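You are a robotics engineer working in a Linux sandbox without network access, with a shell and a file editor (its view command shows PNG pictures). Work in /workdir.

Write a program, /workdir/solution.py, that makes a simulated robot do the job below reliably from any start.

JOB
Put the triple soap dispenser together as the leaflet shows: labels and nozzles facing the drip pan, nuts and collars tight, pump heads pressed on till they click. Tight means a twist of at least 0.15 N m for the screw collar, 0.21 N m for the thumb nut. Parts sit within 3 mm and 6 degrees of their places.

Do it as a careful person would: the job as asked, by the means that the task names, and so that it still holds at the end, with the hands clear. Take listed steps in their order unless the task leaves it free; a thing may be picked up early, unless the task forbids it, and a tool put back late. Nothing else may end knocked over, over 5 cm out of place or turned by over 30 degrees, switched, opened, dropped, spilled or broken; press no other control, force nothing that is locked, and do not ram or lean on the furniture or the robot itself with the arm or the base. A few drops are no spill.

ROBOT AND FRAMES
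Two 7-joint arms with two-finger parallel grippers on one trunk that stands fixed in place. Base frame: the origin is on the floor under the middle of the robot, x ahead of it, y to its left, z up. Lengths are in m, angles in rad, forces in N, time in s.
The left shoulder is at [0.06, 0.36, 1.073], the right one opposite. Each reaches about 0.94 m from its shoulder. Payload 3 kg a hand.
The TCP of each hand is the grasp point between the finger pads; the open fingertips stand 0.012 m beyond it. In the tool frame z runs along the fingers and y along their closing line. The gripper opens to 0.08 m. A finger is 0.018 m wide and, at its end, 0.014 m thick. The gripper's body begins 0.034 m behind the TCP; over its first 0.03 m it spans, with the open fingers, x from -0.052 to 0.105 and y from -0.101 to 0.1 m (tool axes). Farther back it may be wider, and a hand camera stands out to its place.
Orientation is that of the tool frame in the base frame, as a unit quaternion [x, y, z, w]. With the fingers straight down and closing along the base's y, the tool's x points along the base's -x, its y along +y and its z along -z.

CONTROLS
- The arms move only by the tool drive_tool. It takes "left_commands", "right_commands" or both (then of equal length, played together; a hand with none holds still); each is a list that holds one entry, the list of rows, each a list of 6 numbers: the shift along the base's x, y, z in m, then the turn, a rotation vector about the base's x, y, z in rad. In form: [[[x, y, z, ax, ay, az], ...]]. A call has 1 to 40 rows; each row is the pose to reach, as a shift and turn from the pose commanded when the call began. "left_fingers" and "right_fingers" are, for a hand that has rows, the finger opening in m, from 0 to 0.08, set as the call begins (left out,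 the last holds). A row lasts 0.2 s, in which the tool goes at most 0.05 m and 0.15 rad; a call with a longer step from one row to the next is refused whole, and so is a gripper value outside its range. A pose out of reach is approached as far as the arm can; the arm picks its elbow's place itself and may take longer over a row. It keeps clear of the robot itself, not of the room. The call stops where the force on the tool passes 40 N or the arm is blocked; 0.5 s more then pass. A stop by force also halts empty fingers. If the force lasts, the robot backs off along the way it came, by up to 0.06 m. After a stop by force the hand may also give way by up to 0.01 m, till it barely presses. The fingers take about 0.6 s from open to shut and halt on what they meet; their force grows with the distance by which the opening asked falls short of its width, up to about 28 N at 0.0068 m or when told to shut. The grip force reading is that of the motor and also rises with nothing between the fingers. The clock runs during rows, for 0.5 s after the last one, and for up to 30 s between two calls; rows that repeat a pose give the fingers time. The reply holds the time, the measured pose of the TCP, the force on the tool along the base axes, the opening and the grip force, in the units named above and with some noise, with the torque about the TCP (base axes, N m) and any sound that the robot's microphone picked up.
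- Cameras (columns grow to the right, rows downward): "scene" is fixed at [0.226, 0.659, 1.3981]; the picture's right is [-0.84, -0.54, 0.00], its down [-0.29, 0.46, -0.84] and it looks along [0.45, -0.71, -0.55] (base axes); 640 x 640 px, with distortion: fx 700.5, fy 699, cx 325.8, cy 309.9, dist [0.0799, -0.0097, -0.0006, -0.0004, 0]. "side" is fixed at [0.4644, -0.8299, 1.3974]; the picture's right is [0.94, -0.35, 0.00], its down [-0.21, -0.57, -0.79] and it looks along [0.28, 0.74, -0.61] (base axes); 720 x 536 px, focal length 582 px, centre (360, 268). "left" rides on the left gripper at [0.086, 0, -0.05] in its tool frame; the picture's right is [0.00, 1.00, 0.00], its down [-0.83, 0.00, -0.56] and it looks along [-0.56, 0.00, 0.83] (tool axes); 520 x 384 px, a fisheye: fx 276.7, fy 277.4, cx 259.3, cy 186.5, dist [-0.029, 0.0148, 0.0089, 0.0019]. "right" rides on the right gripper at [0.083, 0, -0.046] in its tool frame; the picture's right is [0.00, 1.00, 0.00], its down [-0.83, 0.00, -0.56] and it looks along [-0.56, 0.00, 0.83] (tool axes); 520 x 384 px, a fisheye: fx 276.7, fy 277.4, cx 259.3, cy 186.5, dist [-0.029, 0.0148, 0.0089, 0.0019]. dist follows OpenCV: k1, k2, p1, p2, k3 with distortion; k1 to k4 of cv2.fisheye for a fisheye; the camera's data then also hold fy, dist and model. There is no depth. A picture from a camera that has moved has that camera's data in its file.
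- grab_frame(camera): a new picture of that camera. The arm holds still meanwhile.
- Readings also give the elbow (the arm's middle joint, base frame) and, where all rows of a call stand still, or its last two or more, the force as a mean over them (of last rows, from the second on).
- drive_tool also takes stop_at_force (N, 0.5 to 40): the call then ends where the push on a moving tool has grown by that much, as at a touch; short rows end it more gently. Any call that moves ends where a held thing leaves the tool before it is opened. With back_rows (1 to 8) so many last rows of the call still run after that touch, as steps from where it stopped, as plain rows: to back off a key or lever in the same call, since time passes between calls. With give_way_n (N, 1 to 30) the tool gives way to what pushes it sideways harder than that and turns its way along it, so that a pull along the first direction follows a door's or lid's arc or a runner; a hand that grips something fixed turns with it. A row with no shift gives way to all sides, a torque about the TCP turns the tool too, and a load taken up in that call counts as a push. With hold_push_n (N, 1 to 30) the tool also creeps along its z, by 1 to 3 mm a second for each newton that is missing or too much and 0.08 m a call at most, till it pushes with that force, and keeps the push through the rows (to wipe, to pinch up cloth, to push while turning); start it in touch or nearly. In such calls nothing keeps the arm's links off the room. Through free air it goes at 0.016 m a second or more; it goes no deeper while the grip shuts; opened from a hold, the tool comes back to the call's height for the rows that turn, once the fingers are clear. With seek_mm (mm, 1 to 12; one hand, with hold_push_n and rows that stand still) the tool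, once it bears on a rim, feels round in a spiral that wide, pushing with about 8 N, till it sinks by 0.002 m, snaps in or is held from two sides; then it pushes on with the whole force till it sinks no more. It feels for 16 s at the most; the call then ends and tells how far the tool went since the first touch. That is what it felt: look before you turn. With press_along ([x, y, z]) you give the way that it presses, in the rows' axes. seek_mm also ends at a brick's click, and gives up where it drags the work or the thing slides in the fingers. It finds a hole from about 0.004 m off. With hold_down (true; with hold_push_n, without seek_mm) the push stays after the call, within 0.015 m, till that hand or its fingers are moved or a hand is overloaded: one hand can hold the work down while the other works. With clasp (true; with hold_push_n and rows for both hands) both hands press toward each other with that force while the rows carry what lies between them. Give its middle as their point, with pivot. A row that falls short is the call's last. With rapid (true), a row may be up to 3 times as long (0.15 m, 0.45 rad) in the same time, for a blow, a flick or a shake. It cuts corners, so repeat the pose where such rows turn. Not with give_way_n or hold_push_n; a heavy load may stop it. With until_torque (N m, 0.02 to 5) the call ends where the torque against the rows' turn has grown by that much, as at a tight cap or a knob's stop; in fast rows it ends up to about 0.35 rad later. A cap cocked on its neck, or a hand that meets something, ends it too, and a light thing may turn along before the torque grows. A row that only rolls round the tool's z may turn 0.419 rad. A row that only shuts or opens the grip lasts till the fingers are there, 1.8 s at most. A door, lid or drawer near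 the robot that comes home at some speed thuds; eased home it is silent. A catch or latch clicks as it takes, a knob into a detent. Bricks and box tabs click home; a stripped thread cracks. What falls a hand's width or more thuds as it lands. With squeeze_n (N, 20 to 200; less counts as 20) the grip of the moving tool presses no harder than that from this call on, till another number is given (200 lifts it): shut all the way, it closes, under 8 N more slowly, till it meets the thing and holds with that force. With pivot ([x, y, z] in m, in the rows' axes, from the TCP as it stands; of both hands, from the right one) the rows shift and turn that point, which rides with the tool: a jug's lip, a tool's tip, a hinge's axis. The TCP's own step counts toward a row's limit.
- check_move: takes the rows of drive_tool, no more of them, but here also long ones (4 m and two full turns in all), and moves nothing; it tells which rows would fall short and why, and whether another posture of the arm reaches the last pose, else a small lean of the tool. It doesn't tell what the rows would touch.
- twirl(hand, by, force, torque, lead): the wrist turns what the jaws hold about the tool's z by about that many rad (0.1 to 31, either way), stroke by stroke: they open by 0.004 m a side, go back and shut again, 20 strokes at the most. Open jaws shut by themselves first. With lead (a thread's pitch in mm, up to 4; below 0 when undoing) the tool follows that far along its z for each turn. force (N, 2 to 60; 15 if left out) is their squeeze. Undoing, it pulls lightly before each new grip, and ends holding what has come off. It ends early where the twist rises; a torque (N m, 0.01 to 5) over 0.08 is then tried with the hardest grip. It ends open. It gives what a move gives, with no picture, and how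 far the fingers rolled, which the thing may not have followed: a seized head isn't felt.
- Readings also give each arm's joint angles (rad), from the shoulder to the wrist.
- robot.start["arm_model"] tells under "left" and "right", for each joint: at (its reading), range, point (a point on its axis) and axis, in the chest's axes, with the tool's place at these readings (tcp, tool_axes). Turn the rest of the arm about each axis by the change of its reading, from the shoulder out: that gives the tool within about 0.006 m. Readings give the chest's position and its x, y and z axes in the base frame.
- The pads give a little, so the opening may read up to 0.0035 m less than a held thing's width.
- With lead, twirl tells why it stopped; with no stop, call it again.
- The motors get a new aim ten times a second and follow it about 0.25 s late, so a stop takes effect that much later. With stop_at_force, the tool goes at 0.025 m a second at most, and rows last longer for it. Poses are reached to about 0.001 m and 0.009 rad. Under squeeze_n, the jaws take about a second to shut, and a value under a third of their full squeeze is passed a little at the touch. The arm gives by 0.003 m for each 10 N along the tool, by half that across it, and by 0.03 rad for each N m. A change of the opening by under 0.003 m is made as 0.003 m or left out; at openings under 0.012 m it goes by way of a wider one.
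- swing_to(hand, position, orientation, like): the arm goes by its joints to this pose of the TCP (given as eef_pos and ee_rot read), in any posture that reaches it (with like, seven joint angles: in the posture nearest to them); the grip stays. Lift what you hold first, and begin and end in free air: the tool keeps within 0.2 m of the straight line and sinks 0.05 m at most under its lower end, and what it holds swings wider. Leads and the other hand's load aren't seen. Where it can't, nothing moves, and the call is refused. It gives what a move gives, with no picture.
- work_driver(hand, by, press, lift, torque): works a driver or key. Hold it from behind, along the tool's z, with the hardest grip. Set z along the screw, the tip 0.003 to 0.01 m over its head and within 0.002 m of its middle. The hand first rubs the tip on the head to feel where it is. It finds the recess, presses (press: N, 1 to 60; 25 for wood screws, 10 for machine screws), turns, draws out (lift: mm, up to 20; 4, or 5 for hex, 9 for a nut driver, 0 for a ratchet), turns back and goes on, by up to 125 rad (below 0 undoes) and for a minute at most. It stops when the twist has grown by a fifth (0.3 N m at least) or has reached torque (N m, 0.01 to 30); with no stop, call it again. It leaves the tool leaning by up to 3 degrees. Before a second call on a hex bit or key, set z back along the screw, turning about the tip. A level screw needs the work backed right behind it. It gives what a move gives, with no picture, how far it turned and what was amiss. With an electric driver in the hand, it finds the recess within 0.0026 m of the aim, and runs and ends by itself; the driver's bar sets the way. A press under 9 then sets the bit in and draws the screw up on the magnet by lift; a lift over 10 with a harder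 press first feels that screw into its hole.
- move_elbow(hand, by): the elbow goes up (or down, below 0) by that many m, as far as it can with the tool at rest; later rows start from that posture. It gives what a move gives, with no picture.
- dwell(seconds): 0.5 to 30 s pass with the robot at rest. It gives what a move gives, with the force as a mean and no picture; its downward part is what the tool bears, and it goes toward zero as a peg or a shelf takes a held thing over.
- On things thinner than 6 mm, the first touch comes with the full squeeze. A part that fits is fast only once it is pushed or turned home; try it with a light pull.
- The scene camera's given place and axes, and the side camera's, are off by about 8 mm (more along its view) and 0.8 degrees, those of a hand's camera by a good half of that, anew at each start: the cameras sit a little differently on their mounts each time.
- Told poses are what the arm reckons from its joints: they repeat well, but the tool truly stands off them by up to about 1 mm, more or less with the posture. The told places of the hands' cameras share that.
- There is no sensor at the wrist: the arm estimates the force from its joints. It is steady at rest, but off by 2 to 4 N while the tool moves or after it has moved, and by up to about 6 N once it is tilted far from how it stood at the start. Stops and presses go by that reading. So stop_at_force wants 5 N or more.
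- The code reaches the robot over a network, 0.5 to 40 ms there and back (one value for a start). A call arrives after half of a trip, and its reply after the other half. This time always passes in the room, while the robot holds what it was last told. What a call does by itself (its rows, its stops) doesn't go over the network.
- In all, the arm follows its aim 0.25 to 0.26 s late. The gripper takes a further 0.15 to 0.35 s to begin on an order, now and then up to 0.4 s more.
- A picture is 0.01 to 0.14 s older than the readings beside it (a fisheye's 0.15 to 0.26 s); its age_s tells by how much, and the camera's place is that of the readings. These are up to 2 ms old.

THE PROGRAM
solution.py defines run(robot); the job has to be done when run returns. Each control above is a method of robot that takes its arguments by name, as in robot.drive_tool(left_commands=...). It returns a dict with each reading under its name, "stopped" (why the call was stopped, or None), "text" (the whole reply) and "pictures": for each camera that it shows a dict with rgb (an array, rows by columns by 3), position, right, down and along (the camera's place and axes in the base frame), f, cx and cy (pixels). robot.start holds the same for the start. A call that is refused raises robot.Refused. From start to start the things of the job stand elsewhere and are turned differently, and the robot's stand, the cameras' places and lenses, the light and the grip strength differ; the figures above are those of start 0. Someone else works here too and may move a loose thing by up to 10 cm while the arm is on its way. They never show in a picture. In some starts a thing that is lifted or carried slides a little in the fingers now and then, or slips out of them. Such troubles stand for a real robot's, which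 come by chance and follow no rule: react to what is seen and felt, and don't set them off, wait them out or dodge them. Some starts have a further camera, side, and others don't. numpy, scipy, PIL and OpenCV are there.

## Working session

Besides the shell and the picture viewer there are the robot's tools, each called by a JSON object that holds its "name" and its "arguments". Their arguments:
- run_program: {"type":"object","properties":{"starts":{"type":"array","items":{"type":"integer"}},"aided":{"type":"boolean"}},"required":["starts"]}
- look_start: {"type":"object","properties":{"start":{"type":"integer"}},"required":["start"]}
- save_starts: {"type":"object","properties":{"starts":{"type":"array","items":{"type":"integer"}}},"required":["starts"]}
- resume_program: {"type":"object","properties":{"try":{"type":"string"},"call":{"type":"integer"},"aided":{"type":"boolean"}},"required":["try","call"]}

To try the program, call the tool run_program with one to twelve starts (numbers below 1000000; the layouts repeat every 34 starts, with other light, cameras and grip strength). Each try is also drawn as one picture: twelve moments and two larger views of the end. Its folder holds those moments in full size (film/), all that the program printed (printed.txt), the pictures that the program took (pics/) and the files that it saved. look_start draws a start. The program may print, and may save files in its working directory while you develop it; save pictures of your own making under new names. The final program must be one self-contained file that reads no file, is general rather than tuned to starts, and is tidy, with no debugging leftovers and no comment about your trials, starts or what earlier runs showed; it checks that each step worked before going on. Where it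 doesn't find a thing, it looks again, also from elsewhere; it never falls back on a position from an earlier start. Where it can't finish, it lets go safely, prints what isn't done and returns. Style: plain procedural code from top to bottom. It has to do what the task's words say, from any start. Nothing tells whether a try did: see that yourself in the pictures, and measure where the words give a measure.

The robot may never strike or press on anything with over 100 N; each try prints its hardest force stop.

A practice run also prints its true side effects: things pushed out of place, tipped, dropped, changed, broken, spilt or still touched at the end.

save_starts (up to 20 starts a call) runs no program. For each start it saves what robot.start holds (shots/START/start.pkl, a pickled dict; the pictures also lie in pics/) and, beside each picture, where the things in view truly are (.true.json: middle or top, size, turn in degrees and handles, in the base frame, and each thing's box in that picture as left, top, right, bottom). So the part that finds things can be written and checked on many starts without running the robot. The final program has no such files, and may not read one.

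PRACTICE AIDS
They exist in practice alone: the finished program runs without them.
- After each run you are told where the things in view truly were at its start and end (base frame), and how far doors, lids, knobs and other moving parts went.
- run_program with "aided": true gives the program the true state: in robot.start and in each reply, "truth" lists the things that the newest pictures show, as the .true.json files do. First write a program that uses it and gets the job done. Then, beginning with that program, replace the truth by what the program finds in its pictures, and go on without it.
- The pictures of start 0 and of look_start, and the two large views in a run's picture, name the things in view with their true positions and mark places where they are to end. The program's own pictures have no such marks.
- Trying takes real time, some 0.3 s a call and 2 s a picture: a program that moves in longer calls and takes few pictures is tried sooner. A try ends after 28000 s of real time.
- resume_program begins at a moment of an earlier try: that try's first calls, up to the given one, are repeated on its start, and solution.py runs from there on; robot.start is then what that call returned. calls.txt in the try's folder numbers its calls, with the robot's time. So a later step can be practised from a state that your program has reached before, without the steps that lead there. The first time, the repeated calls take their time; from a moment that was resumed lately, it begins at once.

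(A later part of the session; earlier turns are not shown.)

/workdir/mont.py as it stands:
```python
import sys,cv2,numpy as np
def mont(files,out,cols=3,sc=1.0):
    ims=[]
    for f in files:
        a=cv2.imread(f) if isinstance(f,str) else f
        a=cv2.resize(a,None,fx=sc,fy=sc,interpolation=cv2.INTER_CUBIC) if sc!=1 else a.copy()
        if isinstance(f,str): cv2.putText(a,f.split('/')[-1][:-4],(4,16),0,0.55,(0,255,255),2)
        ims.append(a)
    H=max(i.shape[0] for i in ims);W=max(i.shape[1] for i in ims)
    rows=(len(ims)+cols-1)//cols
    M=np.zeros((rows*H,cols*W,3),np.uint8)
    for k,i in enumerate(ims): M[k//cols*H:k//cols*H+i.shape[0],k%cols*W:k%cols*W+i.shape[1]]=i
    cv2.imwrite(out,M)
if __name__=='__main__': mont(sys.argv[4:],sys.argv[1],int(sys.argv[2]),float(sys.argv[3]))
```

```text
3 left [0.72  0.479 1.02 ] roll -0.97 [-0.431, 0.436, 0.3, 1.621, -0.14, 1.108, -1.669]
4 left [0.76 0.4  1.02] roll -2.41 [-0.473, 0.583, 0.543, 1.459, -0.312, 1.189, -3.023]
5 left [0.64 0.42 1.02] roll 0.69 [-0.204, 0.271, 0.119, 1.81, -0.052, 1.267, -0.063]
6 left [0.7   0.3   1.019] roll 2.15 [0.01, 0.333, 0.093, 1.756, -0.037, 1.056, 1.389]
0 right [ 0.549 -0.102  1.081] roll -1.27 [0.206, 0.009, 0.281, 2.033, -0.003, 1.1, 0.489]
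1 right [0.639 0.069 0.98 ] roll -1.42 [0.417, 0.644, 0.295, 1.398, -0.194, 1.126, 0.738]
2 right [ 0.72  -0.001  0.98 ] roll 0.28 [0.185, 0.806, 0.492, 1.178, -0.37, 1.243, -0.904]
3 right [ 0.72 -0.25  0.98] roll 0.62 [-0.236, 0.499, 0.475, 1.67, -0.26, 1.035, -1.246]
4 right [ 0.76 -0.15  1.  ] roll 2.06 [-0.195, 0.77, 0.719, 1.295, -0.506, 1.255, -2.604]
5 right [ 0.639 -0.219  0.999] roll -1.02 [-0.061, 0.337, 0.319, 1.791, -0.061, 1.225, 0.281]
6 right [ 0.699 -0.05   0.999] roll -2.51 [0.328, 0.572, 0.161, 1.443, -0.094, 1.131, 1.772]

start 19: the program ran to its end; ended at 62 s after 47 calls; force stops 0; side effects: none; picture: runs/014_start19/film.png
truly, at the start (base frame, m): shampoo flask middle [0.8, 0.424, 0.807], turned 5.0 degrees; dip tube pump middle [0.654, -0.173, 0.818], turned -90.0 degrees; conditioner flask middle [0.61, 0.491, 0.764], turned 73.0 degrees; dip tube pump middle [0.72, -0.173, 0.818], turned -90.0 degrees; body wash flask middle [0.728, 0.275, 0.807], turned -87.0 degrees; dip tube pump middle [0.786, -0.173, 0.818], turned -90.0 degrees; lock bar middle [0.848, 0.05, 0.764], turned -90.0 degrees; drip pan middle [0.605, 0.15, 0.758], turned -90.0 degrees; drip grate middle [0.605, -0.064, 0.773], turned -90.0 degrees; screw collar middle [0.643, 0.341, 0.757], turned -62.0 degrees; pump head middle [0.63, -0.24, 0.759], turned -90.0 degrees; screw collar middle [0.738, 0.396, 0.757], turned -74.0 degrees; pump head middle [0.778, -0.323, 0.759], turned 4.0 degrees; screw collar middle [0.834, 0.342, 0.757], turned 140.0 degrees; pump head middle [0.81, -0.24, 0.759], turned -90.0 degrees; thumb nut middle [0.674, -0.294, 0.757], turned -177.0 degrees
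truly, at the end (base frame, m): shampoo flask middle [0.8, 0.424, 0.807], turned 5.0 degrees; dip tube pump middle [0.654, -0.173, 0.818], turned -90.0 degrees; conditioner flask middle [0.61, 0.491, 0.764], turned 73.0 degrees; dip tube pump middle [0.72, -0.173, 0.818], turned -90.0 degrees; body wash flask middle [0.728, 0.275, 0.807], turned -87.0 degrees; dip tube pump middle [0.786, -0.173, 0.818], turned -90.0 degrees; lock bar middle [0.848, 0.05, 0.764], turned -90.0 degrees; drip pan middle [0.605, 0.15, 0.758], turned -90.0 degrees; drip grate middle [0.605, -0.064, 0.773], turned -90.0 degrees; screw collar middle [0.643, 0.341, 0.757], turned -62.0 degrees; pump head middle [0.63, -0.24, 0.759], turned -90.0 degrees; screw collar middle [0.738, 0.396, 0.757], turned -74.0 degrees; pump head middle [0.778, -0.323, 0.759], turned 4.0 degrees; screw collar middle [0.834, 0.342, 0.757], turned 140.0 degrees; pump head middle [0.81, -0.24, 0.759], turned -90.0 degrees; thumb nut middle [0.674, -0.294, 0.757], turned -177.0 degrees
0 left [0.55 0.1  1.08] roll 1.27 [0.272, 0.014, 0.218, 2.026, -0.003, 1.101, 0.489]
1 left [0.64  0.079 0.979] roll 1.23 [0.278, 0.386, 0.192, 1.792, -0.087, 0.972, 0.504]
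2 left [0.72  0.15  0.979] roll -0.47 [0.005, 0.557, 0.374, 1.559, -0.222, 1.068, -1.133]
3 left [0.72 0.43 1.02] roll -0.89 [-0.349, 0.407, 0.283, 1.663, -0.124, 1.089, -1.597]
4 left [0.76 0.35 1.02] roll -2.34 [-0.387, 0.571, 0.522, 1.47, -0.304, 1.18, -2.958]
5 left [0.64 0.37 1.02] roll 0.77 [-0.124, 0.26, 0.115, 1.827, -0.031, 1.255, 0.007]
6 left [0.7  0.25 1.02] roll 2.23 [0.134, 0.346, 0.04, 1.735, -0.016, 1.054, 1.45]
0 right [ 0.551 -0.1    1.08 ] roll -1.27 [0.202, 0.017, 0.286, 2.025, -0.005, 1.1, 0.492]
1 right [0.641 0.019 0.98 ] roll -1.36 [0.342, 0.546, 0.29, 1.555, -0.171, 1.065, 0.675]
2 right [ 0.72  -0.051  0.98 ] roll 0.34 [0.093, 0.714, 0.487, 1.335, -0.34, 1.178, -0.96]
3 right [ 0.72  -0.3    0.979] roll 0.69 [-0.297, 0.471, 0.449, 1.709, -0.234, 1.016, -1.333]
4 right [ 0.76 -0.2   1.  ] roll 2.13 [-0.278, 0.716, 0.703, 1.375, -0.473, 1.218, -2.67]
5 right [ 0.64  -0.269  1.   ] roll -0.94 [-0.093, 0.307, 0.262, 1.826, -0.045, 1.22, 0.185]
6 right [ 0.7 -0.1  1. ] roll -2.44 [0.248, 0.508, 0.171, 1.546, -0.096, 1.098, 1.707]

start 24: the program ran to its end; ended at 65 s after 47 calls; force stops 0; side effects: none; picture: runs/014_start24/film.png
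truly, at the start (base frame, m): shampoo flask middle [0.86, 0.161, 0.807], turned 162.0 degrees; dip tube pump middle [0.654, -0.273, 0.818], turned -90.0 degrees; conditioner flask middle [0.74, 0.15, 0.807], turned -78.0 degrees; dip tube pump middle [0.72, -0.273, 0.818], turned -90.0 degrees; body wash flask middle [0.671, 0.397, 0.764], turned -111.0 degrees; dip tube pump middle [0.786, -0.273, 0.818], turned -90.0 degrees; lock bar middle [0.848, -0.05, 0.764], turned -90.0 degrees; drip pan middle [0.605, 0.05, 0.758], turned -90.0 degrees; drip grate middle [0.605, -0.164, 0.773], turned -90.0 degrees; screw collar middle [0.66, 0.265, 0.757], turned -90.0 degrees; pump head middle [0.642, -0.328, 0.759], turned 68.0 degrees; screw collar middle [0.808, 0.315, 0.757], turned 92.0 degrees; pump head middle [0.732, -0.329, 0.759], turned 101.0 degrees; screw collar middle [0.81, 0.233, 0.757], turned 23.0 degrees; pump head middle [0.834, -0.376, 0.757], turned 1.0 degrees; thumb nut middle [0.667, -0.379, 0.757], turned -83.0 degrees
truly, at the end (base frame, m): shampoo flask middle [0.86, 0.161, 0.807], turned 162.0 degrees; dip tube pump middle [0.654, -0.273, 0.818], turned -90.0 degrees; conditioner flask middle [0.74, 0.15, 0.807], turned -78.0 degrees; dip tube pump middle [0.72, -0.273, 0.818], turned -90.0 degrees; body wash flask middle [0.671, 0.397, 0.764], turned -111.0 degrees; dip tube pump middle [0.786, -0.273, 0.818], turned -90.0 degrees; lock bar middle [0.848, -0.05, 0.764], turned -90.0 degrees; drip pan middle [0.605, 0.05, 0.758], turned -90.0 degrees; drip grate middle [0.605, -0.164, 0.773], turned -90.0 degrees; screw collar middle [0.66, 0.265, 0.757], turned -90.0 degrees; pump head middle [0.642, -0.328, 0.759], turned 68.0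 degrees; screw collar middle [0.808, 0.315, 0.757], turned 92.0 degrees; pump head middle [0.732, -0.329, 0.759], turned 101.0 degrees; screw collar middle [0.81, 0.233, 0.757], turned 23.0 degrees; pump head middle [0.834, -0.376, 0.757], turned 1.0 degrees; thumb nut middle [0.667, -0.379, 0.757], turned -83.0 degrees
0 left [0.55 0.1  1.08] roll 1.27 [0.363, 0.016, 0.126, 2.026, -0.002, 1.1, 0.489]
1 left [ 0.639 -0.02   0.98 ] roll 1.37 [0.457, 0.532, 0.15, 1.559, -0.087, 1.058, 0.63]
2 left [0.719 0.05  0.98 ] roll -0.34 [0.18, 0.686, 0.361, 1.344, -0.248, 1.161, -1.005]
3 left [0.72  0.331 1.02 ] roll -0.74 [-0.215, 0.401, 0.302, 1.67, -0.134, 1.093, -1.442]
4 left [0.76 0.25 1.02] roll -2.2 [-0.246, 0.609, 0.538, 1.414, -0.319, 1.206, -2.813]
5 left [0.64 0.27 1.02] roll 0.94 [0.019, 0.276, 0.136, 1.806, -0.005, 1.257, 0.161]
6 left [0.7  0.15 1.02] roll 2.37 [0.291, 0.426, 0.03, 1.614, -0.014, 1.103, 1.595]
!! None (np.float64(0.0021679483388678564), np.float64(0.0019999993333836108))
0 right [ 0.55  -0.102  1.081] roll -1.27 [0.175, 0.012, 0.311, 2.03, -0.005, 1.1, 0.487]
1 right [ 0.64  -0.079  0.98 ] roll -1.24 [0.202, 0.389, 0.279, 1.796, -0.127, 0.974, 0.532]
2 right [ 0.719 -0.149  0.98 ] roll 0.48 [-0.056, 0.571, 0.454, 1.555, -0.278, 1.08, -1.105]
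!! None (np.float64(0.0025495097567963597), np.float64(0.0034646213472958602))
3 right [ 0.72  -0.398  0.98 ] roll 0.84 [-0.384, 0.456, 0.377, 1.714, -0.195, 1.011, -1.51]
4 right [ 0.759 -0.302  1.   ] roll 2.26 [-0.421, 0.639, 0.66, 1.478, -0.41, 1.164, -2.827]
5 right [ 0.64  -0.371  1.   ] roll -0.77 [-0.208, 0.281, 0.206, 1.857, -0.065, 1.208, 0.028]
6 right [ 0.7   -0.201  1.   ] roll -2.3 [0.133, 0.403, 0.127, 1.705, -0.058, 1.037, 1.548]

start 25: the program ran to its end; ended at 62 s after 47 calls; force stops 0; side effects: none; picture: runs/014_start25/film.png
truly, at the start (base frame, m): shampoo flask middle [0.737, 0.195, 0.807], turned -13.0 degrees; dip tube pump middle [0.654, -0.223, 0.818], turned -90.0 degrees; conditioner flask middle [0.698, 0.417, 0.801], turned 151.0 degrees; dip tube pump middle [0.72, -0.223, 0.818], turned -90.0 degrees; body wash flask middle [0.83, 0.464, 0.798], turned -142.0 degrees; dip tube pump middle [0.786, -0.223, 0.818], turned -90.0 degrees; lock bar middle [0.848, 0.0, 0.764], turned -90.0 degrees; drip pan middle [0.558, 0.219, 0.758], turned 86.0 degrees; drip grate middle [0.605, -0.114, 0.773], turned -90.0 degrees; screw collar middle [0.719, 0.263, 0.757], turned 29.0 degrees; pump head middle [0.657, -0.359, 0.759], turned 174.0 degrees; screw collar middle [0.76, 0.356, 0.757], turned -176.0 degrees; pump head middle [0.72, -0.29, 0.759], turned -90.0 degrees; screw collar middle [0.82, 0.294, 0.757], turned -90.0 degrees; pump head middle [0.81, -0.29, 0.759], turned -90.0 degrees; thumb nut middle [0.777, -0.359, 0.757], turned 56.0 degrees
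truly, at the end (base frame, m): shampoo flask middle [0.737, 0.195, 0.807], turned -13.0 degrees; dip tube pump middle [0.654, -0.223, 0.818], turned -90.0 degrees; conditioner flask middle [0.698, 0.417, 0.801], turned 151.0 degrees; dip tube pump middle [0.72, -0.223, 0.818], turned -90.0 degrees; body wash flask middle [0.83, 0.464, 0.798], turned -142.0 degrees; dip tube pump middle [0.786, -0.223, 0.818], turned -90.0 degrees; lock bar middle [0.848, 0.0, 0.764], turned -90.0 degrees; drip pan middle [0.558, 0.219, 0.758], turned 86.0 degrees; drip grate middle [0.605, -0.114, 0.773], turned -90.0 degrees; screw collar middle [0.719, 0.263, 0.757], turned 29.0 degrees; pump head middle [0.657, -0.359, 0.759], turned 174.0 degrees; screw collar middle [0.76, 0.356, 0.757], turned -176.0 degrees; pump head middle [0.72, -0.29, 0.759], turned -90.0 degrees; screw collar middle [0.82, 0.294, 0.757], turned -90.0 degrees; pump head middle [0.81, -0.29, 0.759], turned -90.0 degrees; thumb nut middle [0.777, -0.359, 0.757], turned 56.0 degrees
0 left [0.55 0.1  1.08] roll 1.27 [0.367, 0.014, 0.12, 2.026, -0.002, 1.101, 0.487]
1 left [0.64 0.03 0.98] roll 1.3 [0.408, 0.45, 0.127, 1.688, -0.065, 1.009, 0.557]
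2 left [0.72  0.1   0.979] roll -0.41 [0.12, 0.607, 0.328, 1.468, -0.208, 1.1, -1.082]
3 left [0.721 0.378 1.02 ] roll -0.81 [-0.243, 0.4, 0.25, 1.669, -0.112, 1.089, -1.531]
4 left [0.76  0.3   1.021] roll -2.27 [-0.29, 0.579, 0.49, 1.445, -0.286, 1.192, -2.901]
5 left [0.64 0.32 1.02] roll 0.85 [-0.024, 0.264, 0.096, 1.82, -0.012, 1.262, 0.075]
6 left [0.7  0.2  1.02] roll 2.3 [0.234, 0.379, 0.012, 1.686, -0.002, 1.073, 1.517]
0 right [ 0.55  -0.102  1.08 ] roll -1.27 [0.258, 0.012, 0.227, 2.03, -0.003, 1.101, 0.489]
1 right [ 0.64 -0.03  0.98] roll -1.3 [0.323, 0.454, 0.223, 1.689, -0.115, 1.011, 0.586]
2 right [ 0.72 -0.1   0.98] roll 0.41 [0.054, 0.623, 0.417, 1.464, -0.269, 1.112, -1.049]
3 right [ 0.72  -0.351  0.98 ] roll 0.77 [-0.295, 0.449, 0.354, 1.721, -0.176, 1.004, -1.447]
4 right [ 0.76 -0.25  1.  ] roll 2.2 [-0.297, 0.648, 0.604, 1.435, -0.379, 1.178, -2.784]
5 right [ 0.641 -0.32   1.   ] roll -0.86 [-0.086, 0.284, 0.164, 1.847, -0.03, 1.213, 0.091]
6 right [ 0.7   -0.15   1.001] roll -2.38 [0.257, 0.447, 0.073, 1.634, -0.038, 1.063, 1.614]

start 28: the program ran to its end; ended at 65 s after 47 calls; force stops 0; side effects: none; picture: runs/014_start28/film.png
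truly, at the start (base frame, m): shampoo flask middle [0.799, 0.375, 0.807], turned -166.0 degrees; dip tube pump middle [0.654, -0.223, 0.818], turned -90.0 degrees; conditioner flask middle [0.844, 0.234, 0.807], turned 176.0 degrees; dip tube pump middle [0.72, -0.223, 0.818], turned -90.0 degrees; body wash flask middle [0.701, 0.453, 0.764], turned -2.0 degrees; dip tube pump middle [0.786, -0.223, 0.818], turned -90.0 degrees; lock bar middle [0.848, 0.0, 0.764], turned -90.0 degrees; drip pan middle [0.57, 0.107, 0.758], turned -104.0 degrees; drip grate middle [0.605, -0.114, 0.773], turned -90.0 degrees; screw collar middle [0.647, 0.257, 0.757], turned -75.0 degrees; pump head middle [0.63, -0.29, 0.759], turned -90.0 degrees; screw collar middle [0.738, 0.246, 0.757], turned 26.0 degrees; pump head middle [0.72, -0.29, 0.759], turned -90.0 degrees; screw collar middle [0.793, 0.314, 0.757], turned 2.0 degrees; pump head middle [0.832, -0.298, 0.759], turned 96.0 degrees; thumb nut middle [0.664, -0.367, 0.757], turned 22.0 degrees
truly, at the end (base frame, m): shampoo flask middle [0.799, 0.375, 0.807], turned -166.0 degrees; dip tube pump middle [0.654, -0.223, 0.818], turned -90.0 degrees; conditioner flask middle [0.844, 0.234, 0.807], turned 176.0 degrees; dip tube pump middle [0.72, -0.223, 0.818], turned -90.0 degrees; body wash flask middle [0.701, 0.453, 0.764], turned -2.0 degrees; dip tube pump middle [0.786, -0.223, 0.818], turned -90.0 degrees; lock bar middle [0.848, 0.0, 0.764], turned -90.0 degrees; drip pan middle [0.57, 0.107, 0.758], turned -104.0 degrees; drip grate middle [0.605, -0.114, 0.773], turned -90.0 degrees; screw collar middle [0.647, 0.257, 0.757], turned -75.0 degrees; pump head middle [0.63, -0.29, 0.759], turned -90.0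 degrees; screw collar middle [0.738, 0.246, 0.757], turned 26.0 degrees; pump head middle [0.72, -0.29, 0.759], turned -90.0 degrees; screw collar middle [0.793, 0.314, 0.757], turned 2.0 degrees; pump head middle [0.832, -0.298, 0.759], turned 96.0 degrees; thumb nut middle [0.664, -0.367, 0.757], turned 22.0 degrees
0 left [0.55 0.1  1.08] roll 1.27 [0.34, 0.014, 0.148, 2.028, -0.003, 1.1, 0.49]
1 left [0.64  0.031 0.981] roll 1.3 [0.386, 0.449, 0.15, 1.689, -0.077, 1.009, 0.564]
2 left [0.72  0.1   0.979] roll -0.41 [0.105, 0.613, 0.351, 1.463, -0.22, 1.11, -1.072]
3 left [0.72 0.38 1.02] roll -0.82 [-0.267, 0.398, 0.274, 1.674, -0.119, 1.089, -1.527]
4 left [0.76 0.3  1.02] roll -2.27 [-0.305, 0.586, 0.513, 1.443, -0.298, 1.196, -2.896]
5 left [0.64 0.32 1.02] roll 0.85 [-0.038, 0.262, 0.113, 1.824, -0.016, 1.257, 0.082]
6 left [0.699 0.199 1.019] roll 2.3 [0.223, 0.382, 0.026, 1.681, -0.012, 1.08, 1.52]
!! None (np.float64(0.002049390153191908), np.float64(0.010197950645540342))
0 right [ 0.55  -0.102  1.08 ] roll -1.28 [0.244, 0.01, 0.239, 2.033, 0.002, 1.096, 0.49]
1 right [ 0.64 -0.03  0.98] roll -1.3 [0.316, 0.461, 0.236, 1.679, -0.126, 1.021, 0.592]
2 right [ 0.72 -0.1   0.98] roll 0.41 [0.049, 0.627, 0.428, 1.459, -0.283, 1.115, -1.047]
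!! None (np.float64(0.002147091055358385), np.float64(0.0020003014013382095))
3 right [ 0.72  -0.348  0.979] roll 0.77 [-0.302, 0.452, 0.368, 1.719, -0.185, 1.005, -1.44]
4 right [ 0.759 -0.251  1.   ] roll 2.2 [-0.309, 0.644, 0.616, 1.447, -0.386, 1.171, -2.78]
5 right [ 0.64  -0.321  1.   ] roll -0.85 [-0.096, 0.284, 0.175, 1.847, -0.035, 1.215, 0.091]
6 right [ 0.7   -0.151  1.001] roll -2.37 [0.244, 0.445, 0.084, 1.635, -0.038, 1.066, 1.611]

start 32: the program ran to its end; ended at 62 s after 47 calls; force stops 0; side effects: none; picture: runs/014_start32/film.png
truly, at the start (base frame, m): shampoo flask middle [0.74, 0.448, 0.798], turned -13.0 degrees; dip tube pump middle [0.654, -0.223, 0.818], turned -90.0 degrees; conditioner flask middle [0.635, 0.225, 0.807], turned -96.0 degrees; dip tube pump middle [0.72, -0.223, 0.818], turned -90.0 degrees; body wash flask middle [0.801, 0.218, 0.807], turned 67.0 degrees; dip tube pump middle [0.786, -0.223, 0.818], turned -90.0 degrees; lock bar middle [0.848, 0.0, 0.764], turned -90.0 degrees; drip pan middle [0.565, 0.238, 0.758], turned 90.0 degrees; drip grate middle [0.605, -0.114, 0.773], turned -90.0 degrees; screw collar middle [0.66, 0.315, 0.757], turned -90.0 degrees; pump head middle [0.63, -0.29, 0.759], turned -90.0 degrees; screw collar middle [0.76, 0.339, 0.757], turned 44.0 degrees; pump head middle [0.655, -0.371, 0.759], turned 40.0 degrees; screw collar middle [0.834, 0.298, 0.757], turned -155.0 degrees; pump head middle [0.834, -0.298, 0.759], turned 169.0 degrees; thumb nut middle [0.779, -0.342, 0.757], turned 71.0 degrees
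truly, at the end (base frame, m): shampoo flask middle [0.74, 0.448, 0.798], turned -13.0 degrees; dip tube pump middle [0.654, -0.223, 0.818], turned -90.0 degrees; conditioner flask middle [0.635, 0.225, 0.807], turned -96.0 degrees; dip tube pump middle [0.72, -0.223, 0.818], turned -90.0 degrees; body wash flask middle [0.801, 0.218, 0.807], turned 67.0 degrees; dip tube pump middle [0.786, -0.223, 0.818], turned -90.0 degrees; lock bar middle [0.848, 0.0, 0.764], turned -90.0 degrees; drip pan middle [0.565, 0.238, 0.758], turned 90.0 degrees; drip grate middle [0.605, -0.114, 0.773], turned -90.0 degrees; screw collar middle [0.66, 0.315, 0.757], turned -90.0 degrees; pump head middle [0.63, -0.29, 0.759], turned -90.0 degrees; screw collar middle [0.76, 0.339, 0.757], turned 44.0 degrees; pump head middle [0.655, -0.371, 0.759], turned 40.0 degrees; screw collar middle [0.834, 0.298, 0.757], turned -155.0 degrees; pump head middle [0.834, -0.298, 0.759], turned 169.0 degrees; thumb nut middle [0.779, -0.342, 0.757], turned 71.0 degrees
0 left [0.55 0.1  1.08] roll 1.27 [0.253, 0.016, 0.236, 2.028, -0.003, 1.098, 0.49]
1 left [0.641 0.03  0.98 ] roll 1.3 [0.316, 0.457, 0.23, 1.686, -0.115, 1.011, 0.586]
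2 left [0.72 0.1  0.98] roll -0.41 [0.052, 0.628, 0.422, 1.456, -0.276, 1.121, -1.047]
3 left [0.721 0.379 1.02 ] roll -0.81 [-0.33, 0.408, 0.353, 1.672, -0.157, 1.089, -1.503]
4 left [0.76 0.3  1.02] roll -2.27 [-0.358, 0.6, 0.585, 1.447, -0.344, 1.196, -2.869]
5 left [0.64  0.321 1.02 ] roll 0.85 [-0.098, 0.264, 0.175, 1.826, -0.028, 1.255, 0.087]
6 left [0.7  0.2  1.02] roll 2.3 [0.131, 0.382, 0.131, 1.686, -0.056, 1.072, 1.55]
0 right [ 0.55  -0.1    1.079] roll -1.28 [0.237, 0.017, 0.251, 2.026, -0.005, 1.101, 0.492]
1 right [ 0.64 -0.03  0.98] roll -1.3 [0.305, 0.459, 0.244, 1.686, -0.127, 1.014, 0.595]
2 right [ 0.72 -0.1   0.98] roll 0.41 [0.035, 0.625, 0.44, 1.468, -0.278, 1.107, -1.047]
3 right [ 0.72 -0.35  0.98] roll 0.77 [-0.316, 0.452, 0.379, 1.721, -0.185, 1.004, -1.443]
4 right [ 0.76 -0.25  1.  ] roll 2.2 [-0.309, 0.656, 0.623, 1.431, -0.394, 1.185, -2.775]
5 right [ 0.64 -0.32  1.  ] roll -0.86 [-0.103, 0.283, 0.182, 1.85, -0.037, 1.211, 0.096]
6 right [ 0.7  -0.15  1.  ] roll -2.38 [0.241, 0.447, 0.091, 1.635, -0.044, 1.063, 1.616]
```

```bash
cd /workdir
ls runs/014_start25/pics | head -50; python3 mont.py v/a.png 4 0.9 $(ls runs/014_start25/pics/*left.png | tail -7) $(ls runs/014_start25/pics/*right.png | tail -7)
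```

```text
000_left.json
000_left.png
000_right.json
000_right.png
000_scene.json
000_scene.png
000_side.json
000_side.png
004_left.json
004_left.png
008_left.json
008_left.png
011_left.json
011_left.png
015_left.json
015_left.png
019_left.json
019_left.png
024_left.json
024_left.png
027_left.json
027_left.png
032_right.json
032_right.png
036_right.json
036_right.png
039_right.json
039_right.png
043_right.json
043_right.png
046_right.json
046_right.png
051_right.json
051_right.png
055_right.json
055_right.png
```

View /workdir/v/a.png

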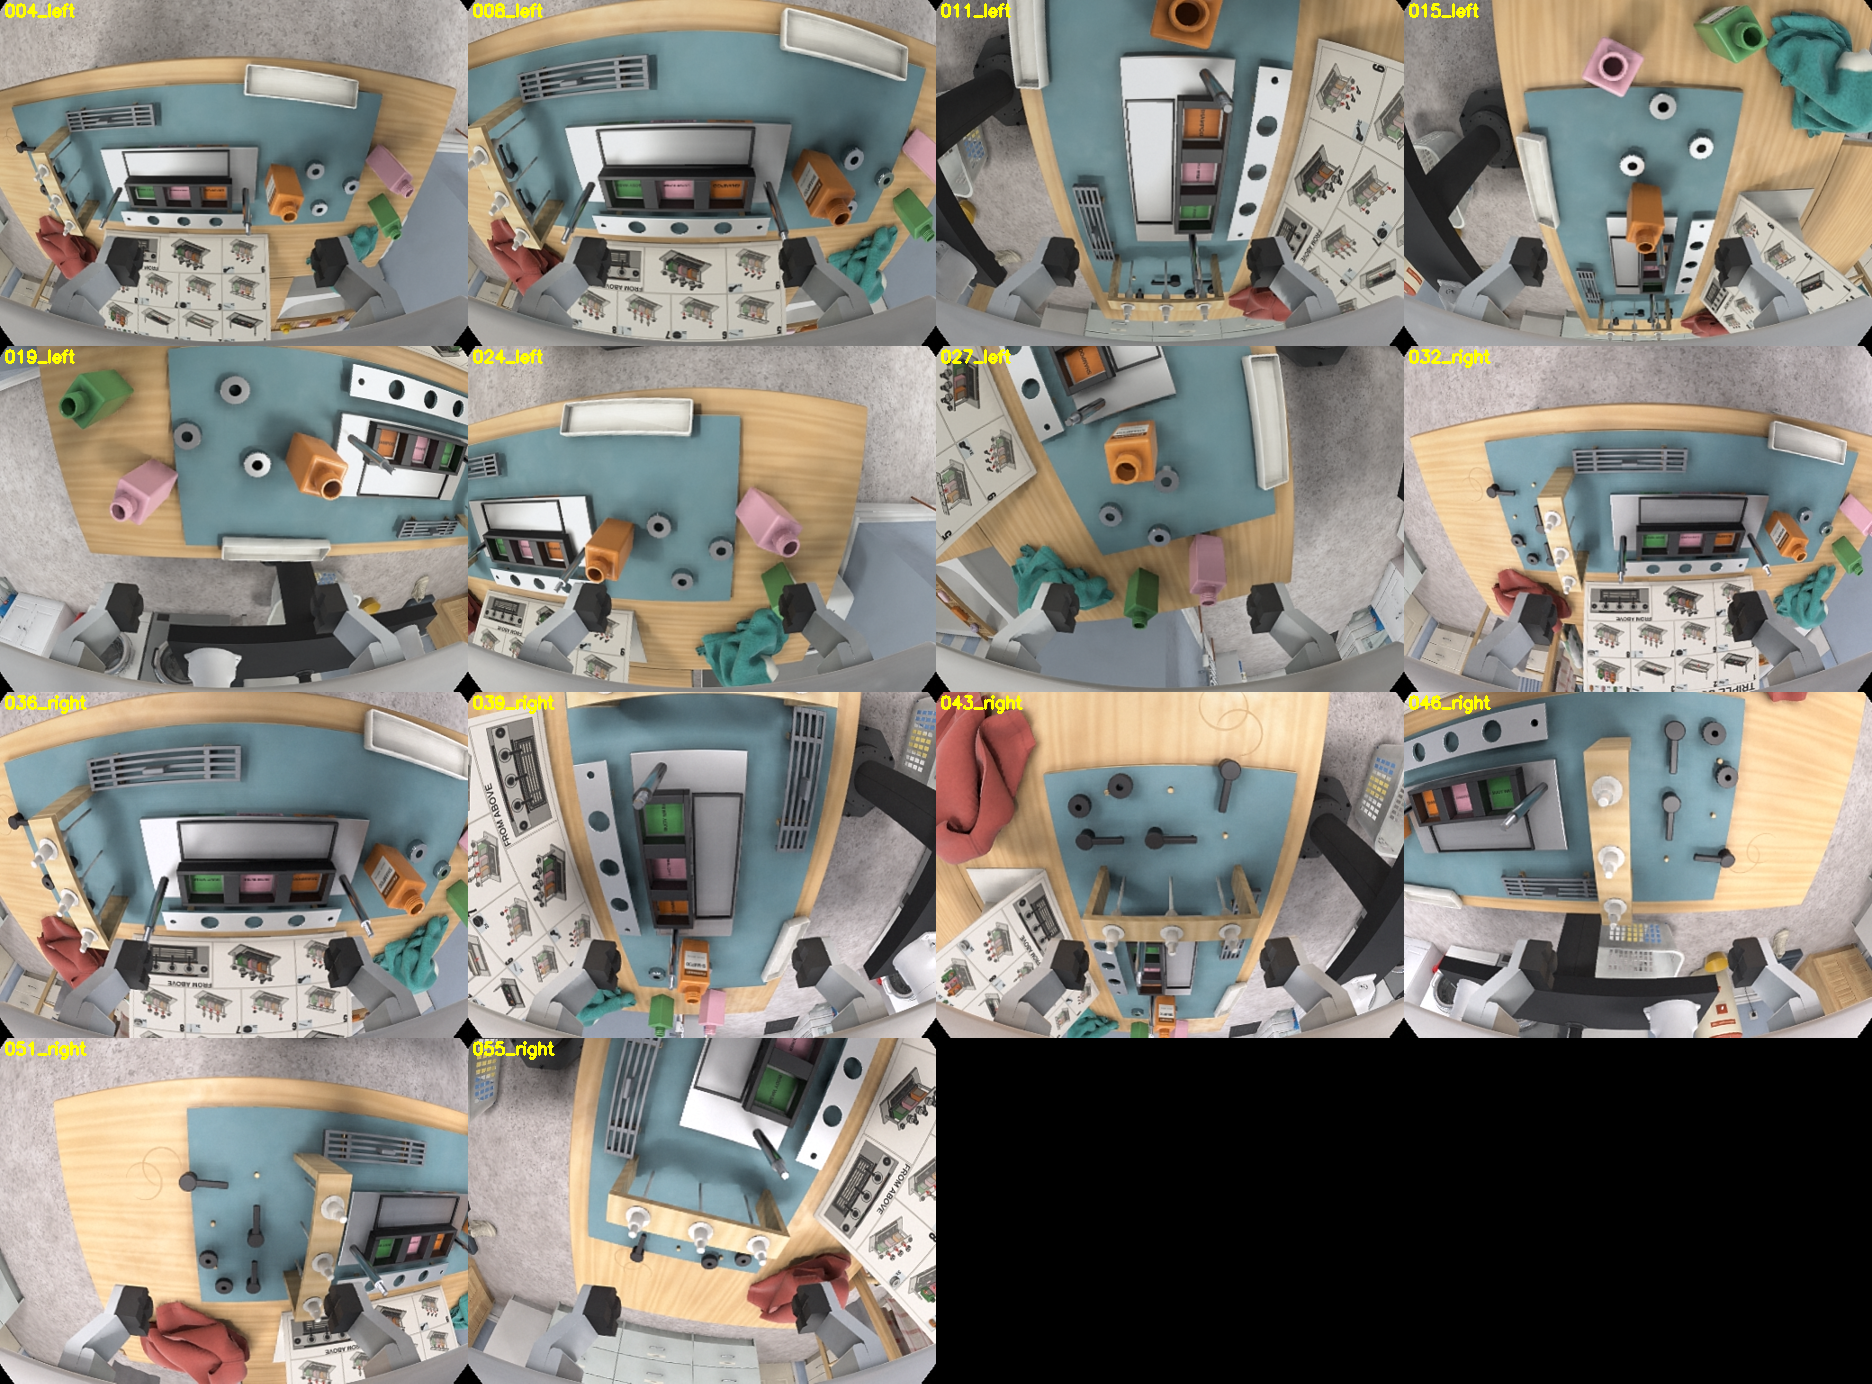

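```bash
cd /workdir && python3 - <<'EOF'
import glob,cv2,numpy as np
from mont import mont
fs=[]
for d in sorted(glob.glob('runs/014_*')):
    fs.append(sorted(glob.glob(d+'/pics/*left.png'))[6])
for d in sorted(glob.glob('runs/014_*'))[::3]:
    fs.append(sorted(glob.glob(d+'/pics/*right.png'))[4])
mont(fs,'v/a.png',4,0.85)
print(fs)
EOF
```

```text
['runs/014_start0/pics/024_left.png', 'runs/014_start11/pics/024_left.png', 'runs/014_start14/pics/024_left.png', 'runs/014_start16/pics/024_left.png', 'runs/014_start19/pics/024_left.png', 'runs/014_start2/pics/024_left.png', 'runs/014_start24/pics/024_left.png', 'runs/014_start25/pics/024_left.png', 'runs/014_start28/pics/024_left.png', 'runs/014_start3/pics/024_left.png', 'runs/014_start32/pics/024_left.png', 'runs/014_start4/pics/024_left.png', 'runs/014_start0/pics/043_right.png', 'runs/014_start16/pics/043_right.png', 'runs/014_start24/pics/043_right.png', 'runs/014_start3/pics/043_right.png']
```

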